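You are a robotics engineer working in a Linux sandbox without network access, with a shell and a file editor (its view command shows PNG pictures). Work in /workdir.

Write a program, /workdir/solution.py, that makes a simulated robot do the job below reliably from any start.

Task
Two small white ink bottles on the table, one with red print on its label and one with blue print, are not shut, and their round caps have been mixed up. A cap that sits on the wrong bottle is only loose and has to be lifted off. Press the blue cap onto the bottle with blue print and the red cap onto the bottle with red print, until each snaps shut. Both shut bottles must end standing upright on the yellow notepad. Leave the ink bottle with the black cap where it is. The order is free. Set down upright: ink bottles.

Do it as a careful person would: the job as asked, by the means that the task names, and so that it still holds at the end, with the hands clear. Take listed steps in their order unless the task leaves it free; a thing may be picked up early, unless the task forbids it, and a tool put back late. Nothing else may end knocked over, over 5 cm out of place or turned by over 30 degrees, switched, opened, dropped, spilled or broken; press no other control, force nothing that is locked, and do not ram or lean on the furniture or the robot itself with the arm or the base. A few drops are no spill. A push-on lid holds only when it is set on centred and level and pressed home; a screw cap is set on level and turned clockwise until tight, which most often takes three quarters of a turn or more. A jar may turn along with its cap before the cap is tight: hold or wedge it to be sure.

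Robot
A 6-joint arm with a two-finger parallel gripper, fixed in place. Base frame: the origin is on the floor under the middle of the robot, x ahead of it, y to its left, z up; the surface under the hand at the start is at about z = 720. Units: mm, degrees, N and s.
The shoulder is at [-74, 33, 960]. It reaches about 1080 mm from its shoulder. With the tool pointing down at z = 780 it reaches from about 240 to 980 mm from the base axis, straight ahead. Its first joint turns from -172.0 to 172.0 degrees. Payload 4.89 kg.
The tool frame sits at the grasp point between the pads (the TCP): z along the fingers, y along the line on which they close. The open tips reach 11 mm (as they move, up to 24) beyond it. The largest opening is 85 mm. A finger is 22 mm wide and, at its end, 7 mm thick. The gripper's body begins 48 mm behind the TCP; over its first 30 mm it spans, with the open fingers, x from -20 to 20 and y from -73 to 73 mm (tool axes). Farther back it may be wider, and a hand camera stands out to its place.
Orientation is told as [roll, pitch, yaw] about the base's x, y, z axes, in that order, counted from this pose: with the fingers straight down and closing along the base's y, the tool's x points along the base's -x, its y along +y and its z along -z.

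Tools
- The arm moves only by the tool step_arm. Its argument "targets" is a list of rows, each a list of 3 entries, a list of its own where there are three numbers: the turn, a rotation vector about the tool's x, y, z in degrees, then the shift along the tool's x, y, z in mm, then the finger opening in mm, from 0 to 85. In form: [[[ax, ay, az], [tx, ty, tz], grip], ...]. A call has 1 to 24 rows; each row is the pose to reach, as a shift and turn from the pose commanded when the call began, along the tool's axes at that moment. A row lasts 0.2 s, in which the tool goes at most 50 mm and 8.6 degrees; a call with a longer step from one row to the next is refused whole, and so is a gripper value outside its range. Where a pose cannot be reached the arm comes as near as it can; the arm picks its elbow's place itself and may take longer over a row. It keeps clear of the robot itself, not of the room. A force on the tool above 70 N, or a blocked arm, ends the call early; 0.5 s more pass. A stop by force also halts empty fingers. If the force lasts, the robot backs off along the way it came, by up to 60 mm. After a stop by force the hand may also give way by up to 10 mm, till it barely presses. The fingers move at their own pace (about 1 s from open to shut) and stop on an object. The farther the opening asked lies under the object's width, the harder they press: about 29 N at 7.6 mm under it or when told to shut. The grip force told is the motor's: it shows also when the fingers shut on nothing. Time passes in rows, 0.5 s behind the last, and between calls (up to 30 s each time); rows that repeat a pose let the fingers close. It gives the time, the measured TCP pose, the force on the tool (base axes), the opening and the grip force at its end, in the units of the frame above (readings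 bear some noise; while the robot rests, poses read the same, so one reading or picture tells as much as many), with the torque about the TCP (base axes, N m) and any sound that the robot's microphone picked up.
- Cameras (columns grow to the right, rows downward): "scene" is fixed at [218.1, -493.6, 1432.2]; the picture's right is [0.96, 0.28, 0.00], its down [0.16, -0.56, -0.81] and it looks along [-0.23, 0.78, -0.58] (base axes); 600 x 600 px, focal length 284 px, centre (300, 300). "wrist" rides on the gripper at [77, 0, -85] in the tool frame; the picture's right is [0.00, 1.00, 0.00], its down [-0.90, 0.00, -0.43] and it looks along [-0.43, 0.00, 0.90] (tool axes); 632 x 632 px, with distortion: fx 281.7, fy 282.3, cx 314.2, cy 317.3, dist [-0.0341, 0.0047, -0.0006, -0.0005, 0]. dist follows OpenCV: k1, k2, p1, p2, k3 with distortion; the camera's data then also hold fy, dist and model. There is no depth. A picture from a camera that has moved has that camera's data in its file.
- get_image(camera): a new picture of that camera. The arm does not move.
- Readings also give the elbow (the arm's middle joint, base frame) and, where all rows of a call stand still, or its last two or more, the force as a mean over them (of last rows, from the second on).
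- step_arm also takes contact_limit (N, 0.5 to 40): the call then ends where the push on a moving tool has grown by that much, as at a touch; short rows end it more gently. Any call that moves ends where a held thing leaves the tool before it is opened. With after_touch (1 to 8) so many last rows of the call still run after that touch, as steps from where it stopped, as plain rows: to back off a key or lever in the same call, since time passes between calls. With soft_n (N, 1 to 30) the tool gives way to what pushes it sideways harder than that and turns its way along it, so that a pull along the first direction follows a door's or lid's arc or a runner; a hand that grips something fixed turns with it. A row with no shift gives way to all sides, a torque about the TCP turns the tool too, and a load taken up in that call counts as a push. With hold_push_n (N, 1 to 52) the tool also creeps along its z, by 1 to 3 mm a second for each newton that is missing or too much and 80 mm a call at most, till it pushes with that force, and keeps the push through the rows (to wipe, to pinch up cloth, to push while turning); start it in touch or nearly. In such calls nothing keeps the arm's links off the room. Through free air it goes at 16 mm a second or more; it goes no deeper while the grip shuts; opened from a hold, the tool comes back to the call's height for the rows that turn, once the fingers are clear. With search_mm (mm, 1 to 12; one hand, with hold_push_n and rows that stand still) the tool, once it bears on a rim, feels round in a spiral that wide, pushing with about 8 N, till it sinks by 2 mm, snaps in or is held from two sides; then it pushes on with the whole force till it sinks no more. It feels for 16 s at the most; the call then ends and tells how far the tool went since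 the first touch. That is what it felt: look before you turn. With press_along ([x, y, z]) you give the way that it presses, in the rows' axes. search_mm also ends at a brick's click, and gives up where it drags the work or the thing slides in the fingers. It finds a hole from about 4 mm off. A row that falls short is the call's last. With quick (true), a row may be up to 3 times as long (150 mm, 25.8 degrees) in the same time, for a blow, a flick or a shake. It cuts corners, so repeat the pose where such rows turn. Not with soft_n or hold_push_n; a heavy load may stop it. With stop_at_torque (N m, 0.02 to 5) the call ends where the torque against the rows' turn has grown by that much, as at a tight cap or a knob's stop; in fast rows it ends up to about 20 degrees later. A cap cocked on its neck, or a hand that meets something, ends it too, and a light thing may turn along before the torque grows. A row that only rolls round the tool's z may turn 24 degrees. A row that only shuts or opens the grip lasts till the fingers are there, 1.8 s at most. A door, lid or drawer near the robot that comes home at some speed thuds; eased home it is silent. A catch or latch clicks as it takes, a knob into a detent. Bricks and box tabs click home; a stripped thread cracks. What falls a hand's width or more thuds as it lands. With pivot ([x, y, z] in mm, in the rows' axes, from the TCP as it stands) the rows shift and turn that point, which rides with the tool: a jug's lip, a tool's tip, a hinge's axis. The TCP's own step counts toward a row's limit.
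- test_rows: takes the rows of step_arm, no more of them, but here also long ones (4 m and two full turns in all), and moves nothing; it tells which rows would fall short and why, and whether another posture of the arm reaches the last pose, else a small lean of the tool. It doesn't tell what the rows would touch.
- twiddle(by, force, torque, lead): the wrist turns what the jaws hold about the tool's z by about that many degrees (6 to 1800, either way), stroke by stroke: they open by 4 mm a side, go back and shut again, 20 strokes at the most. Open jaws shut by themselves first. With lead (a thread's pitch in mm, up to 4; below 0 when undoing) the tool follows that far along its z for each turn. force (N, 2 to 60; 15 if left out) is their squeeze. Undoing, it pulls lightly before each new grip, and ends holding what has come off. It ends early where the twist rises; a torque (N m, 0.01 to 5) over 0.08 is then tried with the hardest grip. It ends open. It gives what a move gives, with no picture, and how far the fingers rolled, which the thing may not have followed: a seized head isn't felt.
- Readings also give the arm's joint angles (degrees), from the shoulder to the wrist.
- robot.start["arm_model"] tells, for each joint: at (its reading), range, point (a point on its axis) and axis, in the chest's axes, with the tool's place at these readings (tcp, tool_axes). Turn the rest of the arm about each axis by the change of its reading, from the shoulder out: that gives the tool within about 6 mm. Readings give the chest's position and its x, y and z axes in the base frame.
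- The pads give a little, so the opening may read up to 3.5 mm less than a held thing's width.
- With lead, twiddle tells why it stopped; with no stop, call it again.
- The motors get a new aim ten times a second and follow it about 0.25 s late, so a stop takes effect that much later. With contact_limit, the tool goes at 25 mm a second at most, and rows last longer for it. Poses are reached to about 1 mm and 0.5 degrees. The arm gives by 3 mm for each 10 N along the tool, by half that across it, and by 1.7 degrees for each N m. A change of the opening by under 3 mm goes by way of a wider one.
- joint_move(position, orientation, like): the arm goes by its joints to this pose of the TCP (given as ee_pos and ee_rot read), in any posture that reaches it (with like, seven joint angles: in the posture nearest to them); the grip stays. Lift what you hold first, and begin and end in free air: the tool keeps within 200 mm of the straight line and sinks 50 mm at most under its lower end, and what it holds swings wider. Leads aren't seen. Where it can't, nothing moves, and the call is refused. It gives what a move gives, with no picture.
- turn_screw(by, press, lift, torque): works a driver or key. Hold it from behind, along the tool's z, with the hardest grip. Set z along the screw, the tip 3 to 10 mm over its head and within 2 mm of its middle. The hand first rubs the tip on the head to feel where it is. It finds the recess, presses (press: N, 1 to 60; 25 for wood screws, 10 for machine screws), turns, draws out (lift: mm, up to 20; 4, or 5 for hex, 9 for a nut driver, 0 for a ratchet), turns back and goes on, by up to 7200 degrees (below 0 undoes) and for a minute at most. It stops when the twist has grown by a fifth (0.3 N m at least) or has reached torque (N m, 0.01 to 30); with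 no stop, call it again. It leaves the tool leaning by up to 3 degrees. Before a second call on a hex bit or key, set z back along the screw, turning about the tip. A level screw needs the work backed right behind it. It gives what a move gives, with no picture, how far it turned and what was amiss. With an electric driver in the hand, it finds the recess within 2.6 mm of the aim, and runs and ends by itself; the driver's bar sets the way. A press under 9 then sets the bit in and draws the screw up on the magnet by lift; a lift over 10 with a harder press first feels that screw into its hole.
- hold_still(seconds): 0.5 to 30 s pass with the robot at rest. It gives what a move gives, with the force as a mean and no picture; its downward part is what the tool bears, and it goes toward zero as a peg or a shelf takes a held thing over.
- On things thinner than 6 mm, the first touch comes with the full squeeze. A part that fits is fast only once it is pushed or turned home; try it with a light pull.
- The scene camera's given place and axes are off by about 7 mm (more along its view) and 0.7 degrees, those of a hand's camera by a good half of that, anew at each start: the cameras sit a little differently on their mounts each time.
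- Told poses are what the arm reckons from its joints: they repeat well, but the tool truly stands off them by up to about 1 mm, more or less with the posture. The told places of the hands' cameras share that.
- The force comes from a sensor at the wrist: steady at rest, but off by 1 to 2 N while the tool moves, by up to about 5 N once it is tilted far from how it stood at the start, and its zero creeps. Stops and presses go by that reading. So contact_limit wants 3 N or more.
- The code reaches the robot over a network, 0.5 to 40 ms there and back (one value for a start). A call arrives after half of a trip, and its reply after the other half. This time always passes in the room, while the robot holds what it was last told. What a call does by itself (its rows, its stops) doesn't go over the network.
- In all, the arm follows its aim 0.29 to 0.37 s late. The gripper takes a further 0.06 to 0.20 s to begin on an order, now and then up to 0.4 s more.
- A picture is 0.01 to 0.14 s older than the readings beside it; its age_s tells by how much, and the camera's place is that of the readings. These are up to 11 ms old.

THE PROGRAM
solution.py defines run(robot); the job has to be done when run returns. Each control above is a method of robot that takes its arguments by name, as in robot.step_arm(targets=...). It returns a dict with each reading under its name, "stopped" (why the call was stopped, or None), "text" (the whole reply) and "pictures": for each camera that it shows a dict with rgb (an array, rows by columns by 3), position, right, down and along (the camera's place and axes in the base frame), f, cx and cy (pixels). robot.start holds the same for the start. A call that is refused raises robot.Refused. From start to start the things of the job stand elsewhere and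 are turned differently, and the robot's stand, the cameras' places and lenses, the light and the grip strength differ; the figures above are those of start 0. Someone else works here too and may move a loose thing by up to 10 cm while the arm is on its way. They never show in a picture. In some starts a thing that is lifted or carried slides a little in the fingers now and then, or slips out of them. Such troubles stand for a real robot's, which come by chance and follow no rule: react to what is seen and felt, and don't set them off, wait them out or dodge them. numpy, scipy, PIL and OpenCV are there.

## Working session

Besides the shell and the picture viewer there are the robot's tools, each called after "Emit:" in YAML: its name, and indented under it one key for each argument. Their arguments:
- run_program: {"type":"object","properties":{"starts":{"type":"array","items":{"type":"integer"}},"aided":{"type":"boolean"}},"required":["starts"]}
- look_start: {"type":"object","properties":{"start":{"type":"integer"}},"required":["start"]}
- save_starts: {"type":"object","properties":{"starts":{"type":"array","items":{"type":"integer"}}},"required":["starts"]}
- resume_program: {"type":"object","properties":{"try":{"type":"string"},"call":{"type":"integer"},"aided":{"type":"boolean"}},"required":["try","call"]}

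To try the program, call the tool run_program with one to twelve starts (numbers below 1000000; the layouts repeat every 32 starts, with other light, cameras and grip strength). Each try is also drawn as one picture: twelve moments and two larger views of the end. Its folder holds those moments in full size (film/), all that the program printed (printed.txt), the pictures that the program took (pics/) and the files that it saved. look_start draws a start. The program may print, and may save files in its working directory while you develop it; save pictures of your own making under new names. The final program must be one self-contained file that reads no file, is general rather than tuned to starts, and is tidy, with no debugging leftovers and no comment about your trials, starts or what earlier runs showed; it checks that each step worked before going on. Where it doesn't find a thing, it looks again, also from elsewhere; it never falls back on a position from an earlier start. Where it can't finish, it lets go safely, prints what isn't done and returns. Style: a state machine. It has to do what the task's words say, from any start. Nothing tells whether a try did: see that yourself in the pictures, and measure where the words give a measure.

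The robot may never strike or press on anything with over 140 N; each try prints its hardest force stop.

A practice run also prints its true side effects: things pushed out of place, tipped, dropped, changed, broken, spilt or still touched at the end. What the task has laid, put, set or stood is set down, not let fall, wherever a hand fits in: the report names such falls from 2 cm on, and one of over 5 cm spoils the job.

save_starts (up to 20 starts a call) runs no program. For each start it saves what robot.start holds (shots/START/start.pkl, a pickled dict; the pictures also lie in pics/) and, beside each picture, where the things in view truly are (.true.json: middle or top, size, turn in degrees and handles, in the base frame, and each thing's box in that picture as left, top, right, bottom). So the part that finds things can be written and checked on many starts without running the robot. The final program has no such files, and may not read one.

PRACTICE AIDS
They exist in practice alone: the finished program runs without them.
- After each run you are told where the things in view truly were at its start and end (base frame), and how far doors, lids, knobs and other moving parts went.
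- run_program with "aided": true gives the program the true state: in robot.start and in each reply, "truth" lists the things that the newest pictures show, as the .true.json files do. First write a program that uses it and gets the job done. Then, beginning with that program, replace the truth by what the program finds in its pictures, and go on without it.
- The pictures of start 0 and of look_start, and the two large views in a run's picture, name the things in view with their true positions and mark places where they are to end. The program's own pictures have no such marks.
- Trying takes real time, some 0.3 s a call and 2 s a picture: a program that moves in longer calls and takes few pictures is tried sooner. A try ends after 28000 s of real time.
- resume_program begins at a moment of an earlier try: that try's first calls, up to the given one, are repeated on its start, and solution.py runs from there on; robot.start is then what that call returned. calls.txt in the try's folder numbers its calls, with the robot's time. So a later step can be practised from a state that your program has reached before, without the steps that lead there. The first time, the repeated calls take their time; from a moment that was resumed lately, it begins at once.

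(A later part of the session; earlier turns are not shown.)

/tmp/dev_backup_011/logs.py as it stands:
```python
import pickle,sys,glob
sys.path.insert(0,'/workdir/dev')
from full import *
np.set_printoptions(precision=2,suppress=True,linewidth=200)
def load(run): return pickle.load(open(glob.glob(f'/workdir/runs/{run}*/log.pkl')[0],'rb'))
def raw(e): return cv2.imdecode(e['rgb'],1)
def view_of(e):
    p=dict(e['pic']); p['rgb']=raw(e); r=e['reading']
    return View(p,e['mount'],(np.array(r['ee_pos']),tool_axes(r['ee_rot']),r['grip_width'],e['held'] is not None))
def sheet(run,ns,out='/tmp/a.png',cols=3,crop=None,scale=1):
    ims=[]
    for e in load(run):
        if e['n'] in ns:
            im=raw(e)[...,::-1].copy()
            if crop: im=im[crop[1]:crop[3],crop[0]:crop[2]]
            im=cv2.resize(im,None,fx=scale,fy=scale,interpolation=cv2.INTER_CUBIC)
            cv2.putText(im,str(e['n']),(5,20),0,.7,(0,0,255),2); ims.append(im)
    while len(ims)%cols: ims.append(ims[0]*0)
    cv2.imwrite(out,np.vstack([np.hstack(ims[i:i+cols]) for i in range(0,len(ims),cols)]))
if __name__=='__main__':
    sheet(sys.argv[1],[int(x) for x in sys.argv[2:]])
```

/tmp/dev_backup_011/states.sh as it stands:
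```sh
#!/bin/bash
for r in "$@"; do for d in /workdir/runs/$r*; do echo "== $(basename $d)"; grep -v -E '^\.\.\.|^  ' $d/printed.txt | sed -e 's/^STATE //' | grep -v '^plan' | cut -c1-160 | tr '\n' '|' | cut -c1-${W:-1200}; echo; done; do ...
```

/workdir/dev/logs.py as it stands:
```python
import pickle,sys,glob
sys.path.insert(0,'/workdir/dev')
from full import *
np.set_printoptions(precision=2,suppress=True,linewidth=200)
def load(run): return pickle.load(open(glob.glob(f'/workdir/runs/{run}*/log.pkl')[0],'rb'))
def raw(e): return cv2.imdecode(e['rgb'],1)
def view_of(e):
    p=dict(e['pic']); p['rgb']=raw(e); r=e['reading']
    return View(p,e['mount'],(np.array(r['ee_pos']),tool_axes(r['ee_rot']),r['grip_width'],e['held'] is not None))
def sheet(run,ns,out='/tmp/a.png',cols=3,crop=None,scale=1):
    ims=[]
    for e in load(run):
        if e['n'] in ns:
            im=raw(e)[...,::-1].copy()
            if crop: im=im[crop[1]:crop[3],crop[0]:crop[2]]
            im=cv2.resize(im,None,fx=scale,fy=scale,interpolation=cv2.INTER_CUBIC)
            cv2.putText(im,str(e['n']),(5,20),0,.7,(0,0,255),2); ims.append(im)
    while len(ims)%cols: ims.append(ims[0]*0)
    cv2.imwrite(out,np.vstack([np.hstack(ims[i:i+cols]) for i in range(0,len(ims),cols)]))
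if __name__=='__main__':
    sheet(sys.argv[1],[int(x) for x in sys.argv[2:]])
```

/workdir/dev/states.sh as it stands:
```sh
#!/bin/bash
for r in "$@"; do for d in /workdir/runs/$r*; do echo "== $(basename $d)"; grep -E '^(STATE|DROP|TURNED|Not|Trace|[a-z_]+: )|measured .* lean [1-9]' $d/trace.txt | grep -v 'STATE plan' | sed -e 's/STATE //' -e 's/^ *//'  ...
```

Emit:
run_program:
  starts: [22,9,12,30]
  aided: true

```text
start 22: the program ran to its end; ended at 709 s after 457 calls; force stops 0; side effects: refill red tipped; picture: runs/027_start22/film.png
truly, at the start (base frame, mm): ink refill pot middle [179.0, 676.0, 748.0], turned -18.0 degrees; ink refill pot middle [200.0, 582.0, 748.0], turned 0.0 degrees; test log pad middle [106.0, 838.0, 724.0], turned 13.0 degrees; refill pot cap middle [200.0, 582.0, 772.0], turned 0.0 degrees; ruler middle [-190.0, 638.0, 721.0], turned 2.0 degrees
truly, at the end (base frame, mm): ink refill pot middle [86.0, 855.0, 756.0], turned -46.0 degrees; test log pad middle [106.0, 838.0, 724.0], turned 13.0 degrees; refill pot cap middle [410.0, 592.0, 772.0], turned 0.0 degrees; ink refill pot middle [410.0, 592.0, 748.0], turned 0.0 degrees
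Not done: the red bottle isn't seen to stand on the notepad.
cpu 117 visits {'survey': 7, 'calibrate': 1, 'plan': 8, 'take_cap': 2, 'set_cap': 2, 'press_cap': 2, 'take_bottle': 3, 'carry_bottle': 3, 'recover': 2, 'raise_bottle': 1, 'give_up': 1}

start 9: the program ran to its end; ended at 524 s after 347 calls; force stops 0; side effects: none; picture: runs/027_start9/film.png
truly, at the start (base frame, mm): ink refill pot middle [108.0, 796.0, 748.0], turned 73.0 degrees; ink refill pot middle [264.0, 700.0, 748.0], turned 0.0 degrees; test log pad middle [371.0, 961.0, 724.0], turned -145.0 degrees; refill pot cap middle [264.0, 700.0, 772.0], turned 0.0 degrees; ruler middle [-90.0, 688.0, 721.0], turned 2.0 degrees
truly, at the end (base frame, mm): ink refill pot middle [330.0, 962.0, 756.0], turned 60.0 degrees; ink refill pot middle [370.0, 898.0, 756.0], turned 111.0 degrees; test log pad middle [371.0, 961.0, 724.0], turned -145.0 degrees; refill pot cap middle [370.0, 898.0, 780.0], turned 105.0 degrees; refill pot cap middle [330.0, 962.0, 780.0], turned 0.0 degrees; marker cap middle [185.0, 1096.0, 846.0], turned 46.0 degrees; marker cap middle [197.0, 1110.0, 848.0], turned 41.0 degrees; marker cap middle [195.0, 1126.0, 848.0], turned -71.0 degrees; marker cap middle [180.0, 1115.0, 848.0], turned 21.0 degrees; marker middle [183.0, 1114.0, 794.0], turned 41.0 degrees; marker middle [170.0, 1104.0, 794.0], turned 46.0 degrees; refill pot cap middle [474.0, 710.0, 772.0], turned 0.0 degrees; pen cup middle [171.0, 1119.0, 773.0], turned 0.0 degrees; ink refill pot middle [474.0, 710.0, 748.0], turned 0.0 degrees
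Both bottles are shut and stand on the notepad.
cpu 46 visits {'survey': 6, 'calibrate': 1, 'plan': 11, 'take_cap': 2, 'set_cap': 2, 'press_cap': 2, 'take_bottle': 4, 'carry_bottle': 4, 'recover': 2, 'raise_bottle': 2, 'verify': 1}

start 12: the program ran to its end; ended at 794 s after 478 calls; force stops 0; side effects: none; picture: runs/027_start12/film.png
truly, at the start (base frame, mm): ink refill pot middle [436.0, 485.0, 748.0], turned 94.0 degrees; ink refill pot middle [513.0, 231.0, 748.0], turned -45.0 degrees; test log pad middle [631.0, 565.0, 724.0], turned -104.0 degrees; refill pot cap middle [669.0, 89.0, 772.0], turned -45.0 degrees; refill pot cap middle [513.0, 231.0, 772.0], turned -45.0 degrees; ink refill pot middle [669.0, 89.0, 748.0], turned -45.0 degrees; refill pot cap middle [686.0, 262.0, 727.0], turned -45.0 degrees
truly, at the end (base frame, mm): ink refill pot middle [576.0, 505.0, 756.0], turned -146.0 degrees; ink refill pot middle [501.0, 523.0, 756.0], turned 152.0 degrees; test log pad middle [554.0, 530.0, 724.0], turned -104.0 degrees; refill pot cap middle [501.0, 523.0, 780.0], turned 156.0 degrees; refill pot cap middle [576.0, 505.0, 780.0], turned 98.0 degrees; marker cap middle [764.0, 644.0, 846.0], turned 1.0 degrees; marker cap middle [782.0, 646.0, 848.0], turned -4.0 degrees; marker cap middle [774.0, 662.0, 848.0], turned -24.0 degrees; marker cap middle [793.0, 659.0, 848.0], turned -116.0 degrees; paper strip middle [463.0, 712.0, 724.0], its own corners [[325.0, 639.0, 720.0], [392.0, 574.0, 738.0], [600.0, 786.0, 733.0], [532.0, 852.0, 720.0]], 100% lying open; marker middle [759.0, 661.0, 794.0], turned 1.0 degrees; marker middle [775.0, 659.0, 794.0], turned -4.0 degrees; marker middle [770.0,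 675.0, 795.0], turned -24.0 degrees; pen cup middle [770.0, 671.0, 773.0], turned -45.0 degrees; ruler middle [281.0, 550.0, 721.0], turned -43.0 degrees
Both bottles are shut and stand on the notepad.
cpu 65 visits {'survey': 13, 'calibrate': 1, 'plan': 19, 'take_cap': 2, 'set_cap': 2, 'press_cap': 2, 'take_bottle': 4, 'carry_bottle': 4, 'recover': 8, 'raise_bottle': 10, 'verify': 1}

start 30: the program ran to its end; ended at 1220 s after 774 calls; force stops 0; side effects: none; picture: runs/027_start30/film.png
truly, at the start (base frame, mm): ink refill pot middle [254.0, 619.0, 748.0], turned 116.0 degrees; ink refill pot middle [300.0, 496.0, 748.0], turned 0.0 degrees; test log pad middle [207.0, 864.0, 724.0], turned -170.0 degrees; ruler middle [-90.0, 638.0, 721.0], turned 2.0 degrees; marker cap middle [-368.0, 628.0, 732.0], turned -92.0 degrees; marker cap middle [-368.0, 691.0, 732.0], turned 92.0 degrees; marker middle [-417.0, 658.0, 731.0], turned 88.0 degrees; marker middle [-423.0, 628.0, 731.0], turned -92.0 degrees; tray of untested markers middle [-420.0, 675.0, 727.0], turned 0.0 degrees
truly, at the end (base frame, mm): ink refill pot middle [179.0, 852.0, 756.0], turned -107.0 degrees; ink refill pot middle [251.0, 824.0, 756.0], turned 40.0 degrees; test log pad middle [207.0, 864.0, 724.0], turned -170.0 degrees; refill pot cap middle [179.0, 852.0, 780.0], turned 139.0 degrees; refill pot cap middle [251.0, 824.0, 780.0], turned 146.0 degrees; marker cap middle [185.0, 1046.0, 846.0], turned 46.0 degrees; marker cap middle [197.0, 1060.0, 848.0], turned 41.0 degrees; marker cap middle [180.0, 1065.0, 848.0], turned 21.0 degrees; marker cap middle [195.0, 1076.0, 848.0], turned -71.0 degrees; marker middle [170.0, 1054.0, 794.0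], turned 46.0 degrees; marker middle [183.0, 1064.0, 794.0], turned 41.0 degrees; marker middle [168.0, 1071.0, 795.0], turned 21.0 degrees; pen cup middle [171.0, 1069.0, 773.0], turned 0.0 degrees; paper strip middle [-76.0, 881.0, 724.0], its own corners [[-122.0, 732.0, 720.0], [-29.0, 733.0, 738.0], [-32.0, 1030.0, 733.0], [-126.0, 1029.0, 720.0]], 100% lying open
Both bottles are shut and stand on the notepad.
cpu 88 visits {'survey': 12, 'calibrate': 1, 'plan': 37, 'take_cap': 14, 'set_cap': 3, 'press_cap': 2, 'recover': 6, 'take_bottle': 5, 'carry_bottle': 4, 'raise_bottle': 6, 'park_cap': 8, 'verify': 1}
```

```bash
cd /workdir && W=4500 dev/states.sh 027; grep -n -E 'STATE raise|^raise_bottle|DROP' runs/027_start12/trace.txt
```

```text
== 027_start12
survey|calibrate|take_cap blue|set_cap blue|press_cap blue|take_cap red|set_cap red|press_cap red|take_bottle blue|DROP topple [457.56 491.01 783.25] -43.66256403983743|DROP moved [659.57 550.77 761.3 ] 172.77205643351655|carry_bottle: test drop|recover blue|survey blue|raise_bottle blue|raise_bottle: the fingers didn't close on the thing|recover blue|survey blue|raise_bottle blue|raise_bottle: the fingers didn't close on the thing|recover blue|survey blue|raise_bottle blue|raise_bottle: the fingers didn't close on the thing|recover blue|survey blue|raise_bottle blue|raise_bottle: the fingers didn't close on the thing|recover blue|survey blue|raise_bottle blue|raise_bottle: the fingers didn't close on the thing|recover blue|survey blue|raise_bottle blue|TURNED False|raise_bottle: the fingers met something on the way down|recover blue|survey blue|raise_bottle blue|TURNED False|survey blue|raise_bottle blue|TURNED True|survey blue|take_bottle blue|carry_bottle blue|take_bottle red|DROP topple [494.66 458.97 792.86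] 163.07734568421793|DROP moved [503.37 497.87 761.8 ] 130.77367392290736|carry_bottle: test drop|recover red|survey red|raise_bottle red|survey red|raise_bottle red|TURNED True|survey red|take_bottle red|carry_bottle red|verify red|

== 027_start22
survey|calibrate|take_cap blue|set_cap blue|press_cap blue|take_cap red|set_cap red|press_cap red|take_bottle blue|DROP topple [181.02 687.64 772.96] 27.333895016910006|carry_bottle: test drop|recover blue|survey blue|raise_bottle blue|TURNED True|survey blue|take_bottle blue|carry_bottle blue|take_bottle red|DROP topple [148.34 717.55 759.34] -34.55885461601622|carry_bottle: test drop|recover red|survey red|survey red|survey red|survey red|give_up red|Not done: the red bottle isn't seen to stand on the notepad.|

== 027_start30
survey|calibrate|take_cap blue|set_cap blue|press_cap blue|take_cap red|set_cap red|set_cap: a move was stopped (stopped in row 9: the held thing left the tool; the commanded pose is n|recover red|survey red|take_bottle blue|DROP topple [242.64 668.33 784.36] 133.9506300600424|DROP moved [194.55 751.03 761.8 ] 213.38207012600597|carry_bottle: test drop|recover blue|survey blue|raise_bottle blue|raise_bottle: a move was stopped (stopped in row 9: the held thing left the tool; the commanded pose|recover blue|survey blue|raise_bottle blue|survey blue|raise_bottle blue|TURNED True|survey blue|take_bottle blue|carry_bottle blue|take_cap red|measured red [422.65 670.21 721.16] lean 180 to -180|TURNED False|park_cap red|take_cap red|measured red [411.02 423.15 721.4 ] lean 180 to -180|TURNED True|take_cap red|measured red [407.85 431.18 734.91] lean 90 to 66|TURNED False|park_cap red|take_cap red|measured red [415.14 427.35 735.17] lean 89 to 50|TURNED False|park_cap red|take_cap red|measured red [410.25 433.11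 735.17] lean 89 to 50|TURNED False|park_cap red|take_cap red|measured red [414.06 428.23 734.9 ] lean 89 to 50|TURNED False|park_cap red|take_cap red|measured red [424.07 424.59 734.91] lean 89 to 51|TURNED False|park_cap red|take_cap red|measured red [414.46 430.41 734.68] lean 89 to 51|TURNED False|park_cap red|take_cap red|measured red [414.87 428.   735.23] lean 89 to 50|TURNED False|park_cap red|park_cap: a move was stopped (stopped in row 9: the held thing left the tool; the commanded pose is |recover red|survey red|take_cap red|measured red [446.34 433.51 721.3 ] lean 180 to -180|TURNED True|take_cap red|measured red [451.32 428.48 736.4 ] lean 90 to -42|TURNED True|take_cap red|set_cap red|press_cap red|take_bottle red|DROP topple [291.28 617.73 777.77] 167.54720455568898|carry_bottle: test drop|recover red|survey red|raise_bottle red|TURNED True|survey red|take_bottle red|take_bottle: a move was stopped (stopped in row 9: the held thing left the tool; the commanded pose |recover red|survey red|raise_bottle red|TURNED False|survey red|raise_bottle red|TURNED True|survey red|take_bottle red|carry_bottle red|verify red|

== 027_start9
survey|calibrate|take_cap blue|set_cap blue|press_cap blue|take_cap red|set_cap red|press_cap red|take_bottle blue|DROP topple [293.52 938.63 774.61] -44.85797195371107|carry_bottle: the arm fell short|recover blue|survey blue|take_bottle blue|carry_bottle blue|take_bottle red|DROP topple [320.13 817.83 780.97] 161.38973499363232|carry_bottle: the arm fell short|recover red|survey red|survey red|raise_bottle red|survey red|raise_bottle red|TURNED True|survey red|take_bottle red|carry_bottle red|verify red|

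154:DROP topple [457.56 491.01 783.25] -43.66256403983743
168:DROP moved [659.57 550.77 761.3 ] 172.77205643351655
184:STATE raise_bottle blue
195:raise_bottle: the fingers didn't close on the thing
208:STATE raise_bottle blue
219:raise_bottle: the fingers didn't close on the thing
232:STATE raise_bottle blue
243:raise_bottle: the fingers didn't close on the thing
256:STATE raise_bottle blue
267:raise_bottle: the fingers didn't close on the thing
280:STATE raise_bottle blue
291:raise_bottle: the fingers didn't close on the thing
304:STATE raise_bottle blue
314:raise_bottle: the fingers met something on the way down
326:STATE raise_bottle blue
354:STATE raise_bottle blue
440:DROP topple [494.66 458.97 792.86] 163.07734568421793
454:DROP moved [503.37 497.87 761.8 ] 130.77367392290736
470:STATE raise_bottle red
496:STATE raise_bottle red
```

```bash
cd /workdir && f(){ sed -e "s/\['mean force: \([^']*\)'\]/m\1/" | cut -c1-230; }; sed -n '184,198p;280,345p' runs/027_start12/trace.txt | f; echo; grep -A75 'DROP topple \[148' runs/027_start22/trace.txt | grep -E 'saw|pict|STATE' | f | head -40
```

```text
STATE raise_bottle blue
  #165 252.6 p[473.4, 402.3, 975.3] r[0.0, -0.1, 44.2] f[-0.3, 0.1, -0.7] g85.2/0 m[-0.46, -0.15, -0.75]
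  #167 picture
     saw [('blue', 'B', 'blue', [667.5, 583.7, 742.0], 90), ('red', 'B', 'red', [512.8, 228.8, 778.5])]
  #168 257.8 p[733.1, 646.3, 841.2] r[0.2, -10.1, 43.9] f[0.6, 0.2, -0.2] g85.2/0 m[0.67, 0.25, -0.2]
  #170 picture
     saw [('blue', 'B', 'blue', [660.9, 576.8, 742.0], 90)]
  #171 262.1 p[661.6, 547.8, 809.8] r[-0.1, 0.0, 3.8] f[0.8, 0.6, 0.1] g85.2/0 m[0.49, -0.02, -0.5]
  #172 265.8 p[662.3, 547.2, 752.8] r[-0.1, 0.0, 3.8] f[0.1, 0.2, 0.2] g85.2/0 
  #174 picture
  #175 272.9 p[662.3, 547.3, 753.3] r[-0.1, 0.0, 3.8] f[0.1, 0.0, -0.4] g62.8/34 m[-0.1, 0.14, -0.19]
raise_bottle: the fingers didn't close on the thing
STATE recover blue
  #176 274.4 p[662.3, 547.3, 752.6] r[-0.1, 0.0, 3.8] f[0.4, -0.1, -0.7] g83.5/0 m[0.18, -0.12, -0.37]
  #177 276.7 p[662.3, 547.5, 809.8] r[-0.1, 0.0, 3.8] f[-0.5, -0.4, -1.0] g83.5/0 m[-0.06, -0.37, -0.61]
STATE raise_bottle blue
  #241 391.8 p[476.6, 398.8, 974.6] r[-0.1, 0.0, 43.9] f[0.8, 0.7, 0.8] g84.0/0 m[0.0, 0.02, -0.07]
  #243 picture
     saw [('blue', 'B', 'blue', [659.0, 568.5, 742.0], 90), ('red', 'B', 'red', [513.1, 228.5, 778.5])]
  #244 396.7 p[725.6, 630.5, 842.1] r[0.1, -10.2, 43.5] f[0.5, -0.3, 0.4] g84.0/0 m[0.83, 0.59, 0.45]
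  #246 picture
     saw [('blue', 'B', 'blue', [651.3, 560.9, 742.0], 90)]
  #247 400.7 p[653.8, 532.1, 809.3] r[-0.1, -0.1, 8.4] f[0.2, 0.3, -0.1] g84.0/0 m[0.08, 0.09, -0.46]
  #248 404.4 p[654.6, 532.1, 752.5] r[-0.1, 0.0, 8.4] f[0.1, 0.2, 0.3] g84.0/0 
  #250 picture
  #251 411.5 p[654.6, 532.0, 753.0] r[-0.1, -0.1, 8.4] f[-0.6, -0.5, 0.7] g63.2/34 m[-0.26, -0.31, 0.82]
raise_bottle: the fingers didn't close on the thing
STATE recover blue
  #252 412.9 p[654.6, 532.0, 753.0] r[-0.1, -0.1, 8.4] f[-0.4, -0.1, 0.7] g83.5/0 m[-0.44, -0.23, 0.67]
  #253 415.2 p[654.3, 531.7, 809.9] r[-0.1, 0.0, 8.4] f[-0.5, 0.3, 0.0] g83.5/0 m[-0.29, 0.02, -0.24]
STATE survey blue
  #254 417.9 p[535.6, 314.7, 1020.6] r[-0.1, -0.1, 33.2] f[1.1, 0.6, -0.3] g83.5/0 m[-0.13, -0.11, -0.29]
  #256 picture
     saw [('red', 'B', 'red', [513.3, 228.5, 778.5]), ('black', 'B', None, [668.8, 88.9, 778.5])]
  #257 421.8 p[676.9, 409.1, 1019.4] r[0.2, -11.7, 33.6] f[0.6, -0.2, 0.1] g83.5/0 m[0.93, 0.61, 0.47]
  #259 picture
     saw [('blue', 'B', 'blue', [941.2, 537.3, 742.0], 90)]
     pad (array([544.89, 529.94, 728.  ]), array([145.04, 188.21]), 75.96376037597656)
STATE plan blue
STATE raise_bottle blue
  #260 425.5 p[553.1, 299.7, 974.2] r[-0.1, -0.1, 31.6] f[-0.1, 0.7, 0.7] g83.5/0 m[-0.4, 0.03, -0.06]
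  #262 picture
     saw [('red', 'B', 'red', [513.2, 228.6, 778.5]), ('black', 'B', None, [668.7, 89.0, 778.5])]
  #263 430.5 p[919.8, 523.3, 877.4] r[-0.2, -30.0, 31.4] f[0.9, -0.1, 0.0] g83.5/0 m[1.79, 0.5, 0.52]
  #265 picture
     saw [('blue', 'B', 'blue', [941.5, 537.6, 742.0], 90)]
TURNED False
  #266 434.2 p[935.6, 508.1, 812.7] r[0.4, -36.1, 6.2] f[-2.3, -0.7, 1.5] g84.5/0 m[-2.56, -1.11, 1.88]
  #267 436.0 p[936.0, 507.1, 795.3] r[0.1, -35.9, 6.3] f[-1.0, -2.5, -1.2] g84.0/0 ['stopped in row 6: the force on the tool changed by as much as was aske']
raise_bottle: the fingers met something on the way down
STATE recover blue
  #268 437.5 p[935.9, 507.5, 811.6] r[0.0, -35.8, 6.5] f[-3.4, -2.0, -2.1] g84.0/0 m[-3.59, -1.91, -1.88]
STATE survey blue
  #269 440.8 p[556.0, 284.1, 1023.0] r[0.0, 0.1, 29.7] f[0.6, -0.3, -0.2] g83.5/0 m[-0.17, -0.73, -0.15]
  #271 picture
     saw [('red', 'B', 'red', [513.3, 228.4, 778.5]), ('black', 'B', None, [668.8, 88.7, 778.5])]
  #272 444.8 p[703.1, 366.0, 1020.0] r[-0.1, -11.8, 29.5] f[0.0, -0.1, 0.1] g83.5/0 m[0.88, 0.56, 0.38]
  #274 picture
     saw [('blue', 'B', 'blue', [942.2, 537.5, 742.0], 90)]
     pad (array([544.61, 529.95, 728.  ]), array([145.52, 188.21]), 75.96376037597656)
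STATE plan blue
STATE raise_bottle blue
  #275 448.8 p[552.8, 300.5, 974.6] r[0.2, -0.2, 31.3] f[0.9, 0.3, -0.3] g83.5/0 m[-0.15, -0.03, -0.58]
  #277 picture
     saw [('red', 'B', 'red', [513.3, 228.4, 778.5]), ('black', 'B', None, [668.8, 88.9, 778.5])]
  #278 453.8 p[919.5, 524.1, 875.8] r[-0.3, -29.7, 31.7] f[0.3, 0.4, 0.2] g83.5/0 m[1.49, 0.95, 0.8]
  #280 picture
     saw [('blue', 'B', 'blue', [941.7, 537.2, 742.0], 90)]
TURNED False
  #281 457.5 p[936.5, 507.2, 812.6] r[0.4, -36.2, 6.1] f[-1.6, -1.2, 1.8] g84.5/1 m[-1.91, -1.12, 2.04]
  #282 461.1 p[937.4, 507.6, 754.7] r[0.4, -36.2, 6.1] f[0.4, -0.6, 2.2] g84.5/0 
  #284 picture
  #285 468.2 p[937.0, 506.7, 754.8] r[0.4, -36.1, 6.3] f[-1.7, -2.8, 2.2] g58.8/34 m[-1.79, -2.62, 2.18]
     grasped [-2.77  0.48  9.57]
  #286 470.7 p[937.2, 506.4, 771.2] r[0.3, -35.9, 6.3] f[-0.6, -1.7, -1.2] g58.8/34 m[-0.53, -1.81, -1.29] TRUE cap in hand [ 0.97 22.74 15.71] tilt 91
  #287 476.2 p[645.6, 366.7, 774.6] r[0.1, -36.1, 15.1] f[1.8, 0.4, -0.4] g58.8/34 m[1.19, 0.44, -0.15] TRUE cap in hand [ 0.25 22.55 16.69] tilt 91
  #288 478.3 p[579.0, 333.3, 773.2] r[-0.1, -36.0, 17.7] f[1.0, 0.3, 0.4] g58.8/34 m[1.08, -0.06, 0.56] TRUE cap in hand [ 0.39 22.   16.  ] tilt 91
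  #289 482.0 p[579.5, 333.1, 754.7] r[-0.1, -36.0, 17.7] f[0.7, 0.9, 1.4] g58.8/34 ['stopped in row 16: the force on the tool changed by as much as was ask'] TRUE cap in hand [ 0.43 22.34 15.35] tilt 91
  #290 483.5 p[579.5, 333.1, 754.7] r[-0.1, -36.0, 17.7] f[0.7, 0.7, 1.1] g78.5/0 m[0.74, 0.93, 1.07] TRUE cap in hand [-14.92  22.6   26.5 ] tilt 90
  #291 485.8 p[578.9, 333.2, 813.4] r[-0.1, -36.0, 17.7] f[0.6, 0.6, 0.5] g78.8/0 m[0.96, 0.6, 0.29]
STATE survey blue

STATE recover red
STATE survey red
  #232 picture
     saw [('black', 'B', None, [411.2, 593.0, 778.5])]
  #235 picture
     saw [('blue', 'B', 'blue', [86.5, 856.6, 786.5]), ('black', 'B', None, [411.3, 593.0, 778.5])]
  #238 picture
     saw [('blue', 'B', 'blue', [86.4, 857.2, 786.5])]
  #241 picture
     saw [('blue', 'B', 'blue', [86.6, 856.7, 786.5])]
  #244 picture
     saw [('black', 'B', None, [411.0, 593.1, 778.5])]
  #247 picture
     saw []
  #250 picture
     saw [('blue', 'B', 'blue', [86.6, 857.0, 786.5])]
  #253 picture
     saw [('black', 'B', None, [411.0, 593.3, 778.5])]
  #256 picture
     saw [('blue', 'B', 'blue', [86.5, 858.2, 786.5])]
  #259 picture
     saw [('blue', 'B', 'blue', [86.8, 857.0, 786.5])]
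  #262 picture
     saw [('black', 'B', None, [411.0, 593.3, 778.5])]
  #265 picture
     saw [('black', 'B', None, [410.8, 593.3, 778.5])]
  #268 picture
     saw [('black', 'B', None, [410.4, 593.2, 778.5])]
  #271 picture
     saw []
  #274 picture
     saw [('blue', 'B', 'blue', [87.0, 857.2, 786.5])]
  #277 picture
     saw [('black', 'B', None, [410.4, 594.1, 778.5])]
  #280 picture
     saw []
  #283 picture
     saw []
  #286 picture
     saw []
```

```bash
cd /workdir && f(){ sed -e "s/\['mean force: \([^']*\)'\]/m\1/" | cut -c1-230; }; grep -A42 'measured red \[415.14' runs/027_start30/trace.txt | f
```

```text
     measured red [415.14 427.35 735.17] lean 89 to 50
  #350 555.5 p[399.3, 408.2, 820.6] r[0.2, -20.1, 50.1] f[1.2, 0.2, 1.6] g51.8/0 m[0.91, 0.13, 2.14]
  #352 picture
TURNED False
  #353 558.3 p[410.5, 422.1, 818.4] r[-0.2, 0.1, 50.6] f[0.5, -0.1, 0.7] g51.8/0 m[0.03, -0.16, 0.3]
  #354 562.4 p[410.8, 422.5, 754.6] r[-0.2, 0.1, 50.6] f[-0.1, -0.2, 0.9] g51.8/0 
  #356 picture
  #357 565.0 p[410.8, 422.5, 754.6] r[-0.2, 0.1, 50.6] f[0.2, -0.3, 0.9] g32.3/28 m[0.3, -0.41, 1.06]
     grasped [ 0.18 -0.2  12.81]
  #358 567.3 p[411.0, 422.6, 770.1] r[-0.2, 0.1, 50.6] f[0.7, 0.5, 0.4] g32.3/28 m[0.66, 0.18, 0.44] TRUE cap in hand [ 1.07  0.46 18.1 ] tilt 90
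STATE plan red
STATE park_cap red
  #359 569.6 p[411.0, 422.1, 822.7] r[-0.2, 0.1, 50.6] f[0.5, 0.2, 0.5] g32.3/28 m[0.44, 0.03, 0.45] TRUE cap in hand [ 1.45  0.14 18.7 ] tilt 90
  #360 572.1 p[428.8, 443.6, 975.1] r[0.2, 0.1, 50.0] f[0.7, 0.6, 0.1] g32.3/28 m[0.51, 0.06, 0.53] TRUE cap in hand [ 0.94  0.16 18.1 ] tilt 90
  #362 picture
     saw [(None, 'B', 'red', [300.9, 495.2, 776.0])]
  #363 576.3 p[409.7, 424.9, 822.4] r[-0.2, 0.0, 50.6] f[0.5, 0.3, 1.5] g32.3/28 m[0.6, 0.39, 0.98] TRUE cap in hand [ 1.14  0.03 18.4 ] tilt 90
  #364 578.8 p[408.8, 425.4, 770.7] r[-0.2, 0.0, 50.5] f[0.3, 0.7, 0.8] g32.3/28 m[0.34, 0.57, 0.72] TRUE cap in hand [ 0.82  0.43 18.7 ] tilt 90
  #365 582.1 p[409.1, 425.5, 754.7] r[-0.2, 0.0, 50.5] f[0.5, -0.1, 1.4] g32.3/28 ['stopped in row 14: the force on the tool changed by as much as was ask'] TRUE cap in hand [ 0.45 -0.18 18.7 ] tilt 90
  #366 583.5 p[409.1, 425.5, 754.7] r[-0.2, 0.0, 50.5] f[0.4, -0.3, 0.9] g52.5/0 m[0.54, -0.21, 1.01] TRUE cap in hand [ 0.68  4.82 18.68] tilt 90
  #367 586.0 p[408.8, 425.3, 818.7] r[-0.2, 0.0, 50.5] f[0.4, 0.0, 0.6] g52.5/0 m[-0.12, 0.12, 0.57]
STATE plan red
STATE take_cap red
  #368 587.9 p[288.2, 469.1, 902.4] r[-0.1, -19.8, 64.3] f[1.3, 0.3, 1.5] g85.1/0 m[0.56, 0.33, 1.88]
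  #370 picture
     saw [('red', '-', None, [409.7, 432.6, 736.0], 91), (None, 'B', 'red', [301.2, 495.2, 776.0])]
  #371 591.6 p[391.8, 410.5, 862.6] r[0.1, -20.1, 51.1] f[0.5, 0.2, 2.2] g85.1/0 m[1.03, -0.04, 1.67]
  #373 picture
     saw [('red', '-', None, [410.0, 432.4, 736.0], 92), (None, 'B', 'red', [301.1, 495.1, 776.0])]
  #374 595.4 p[475.0, 433.2, 818.6] r[0.1, -0.2, 51.0] f[0.7, 0.2, 0.6] g52.5/0 m[1.04, 0.23, 0.29]
  #376 picture
  #377 598.2 p[398.2, 496.8, 818.9] r[0.1, -0.2, 51.0] f[0.9, -0.2, 0.7] g52.5/0 m[0.35, 0.12, 0.6]
  #379 picture
     measured red [410.25 433.11 735.17] lean 89 to 50
  #380 601.5 p[393.5, 413.4, 819.9] r[0.1, -20.0, 50.1] f[0.8, 0.9, 1.4] g52.5/0 m[0.92, 0.03, 2.05]
  #382 picture
TURNED False
  #383 604.4 p[406.0, 428.2, 819.3] r[-0.2, 0.0, 51.1] f[0.8, -0.6, 0.1] g52.5/0 m[0.71, -0.43, 0.26]
  #384 608.4 p[406.2, 427.8, 753.5] r[-0.2, -0.1, 51.1] f[0.2, 0.3, 1.0] g51.8/0 
  #386 picture
  #387 611.2 p[406.2, 427.8, 753.5] r[-0.2, -0.1, 51.1] f[0.6, 0.3, 0.7] g32.0/28 m[0.25, 0.09, 0.97]
     grasped [ 0.04  0.31 11.73]
  #388 613.5 p[406.1, 427.8, 769.3] r[-0.2, -0.1, 51.1] f[0.2, -0.1, 0.0] g32.0/28 m[0.37, -0.15, 0.13] TRUE cap in hand [ 0.71 -0.37 16.3 ] tilt 89
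```

```bash
cd /workdir/dev && python3 logs.py 027_start12 170 174 250 256 259 265 && cp /tmp/a.png /tmp/a12.png && python3 logs.py 027_start22 232 235 238 241 244 250 && cp /tmp/a.png /tmp/a22.png; grep -A14 'DROP topple \[148' ../runs/027_start22/trace.txt | cut -c1-200
```

```text
DROP topple [148.34 717.55 759.34] -34.55885461601622
  #225 327.4 p[158.2, 709.7, 849.1] r[-0.3, 51.8, -34.8] f[-0.9, 0.2, -1.1] g31.6/22 ['mean force: [-0.79, 0.6, -0.11]'] TRUE cap in hand [ 5.5  -0.68 20.09] tilt 88
  #226 330.9 p[158.2, 710.6, 760.2] r[-0.3, 51.9, -34.7] f[-0.5, 0.3, 0.2] g31.6/22 ['mean force: [-0.27, 0.19, -0.11]'] TRUE cap in hand [ 5.42 -0.57 20.2 ] tilt 88
  #227 332.4 p[158.2, 710.6, 760.3] r[-0.3, 51.9, -34.7] f[-0.5, 0.2, -0.2] g49.7/0 ['mean force: [-0.31, 0.06, -0.04]'] TRUE cap in hand [-4.2  -6.31 22.71] tilt 103
  #229 334.9 p[158.9, 710.9, 840.3] r[-0.3, 51.9, -34.7] f[-0.8, 0.0, -0.2] g49.7/0 ['mean force: [-1.01, -0.29, 0.18]'] TRUE cap in hand [ 40.15  77.75 148.52] tilt 0
carry_bottle: test drop
STATE recover red
STATE survey red
  #230 339.2 p[190.5, 554.7, 1019.6] r[0.2, -0.1, 77.0] f[-0.5, 0.5, -0.1] g85.2/0 ['mean force: [-0.28, 0.3, -0.07]', 'heard: thud, thud, thud, thud']
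  #232 picture
     saw [('black', 'B', None, [411.2, 593.0, 778.5])]
  #233 345.7 p[230.5, 720.5, 1020.1] r[-0.2, -12.0, 76.9] f[-0.3, 0.6, -0.3] g85.2/0 ['mean force: [-0.16, 1.67, 0.02]']
  #235 picture
     saw [('blue', 'B', 'blue', [86.5, 856.6, 786.5]), ('black', 'B', None, [411.3, 593.0, 778.5])]
  #236 350.3 p[183.2, 810.4, 894.7] r[-0.2, 0.2, 81.4] f[-0.2, 0.4, -0.2] g85.2/0 ['mean force: [-0.23, 0.65, -0.25]']
```

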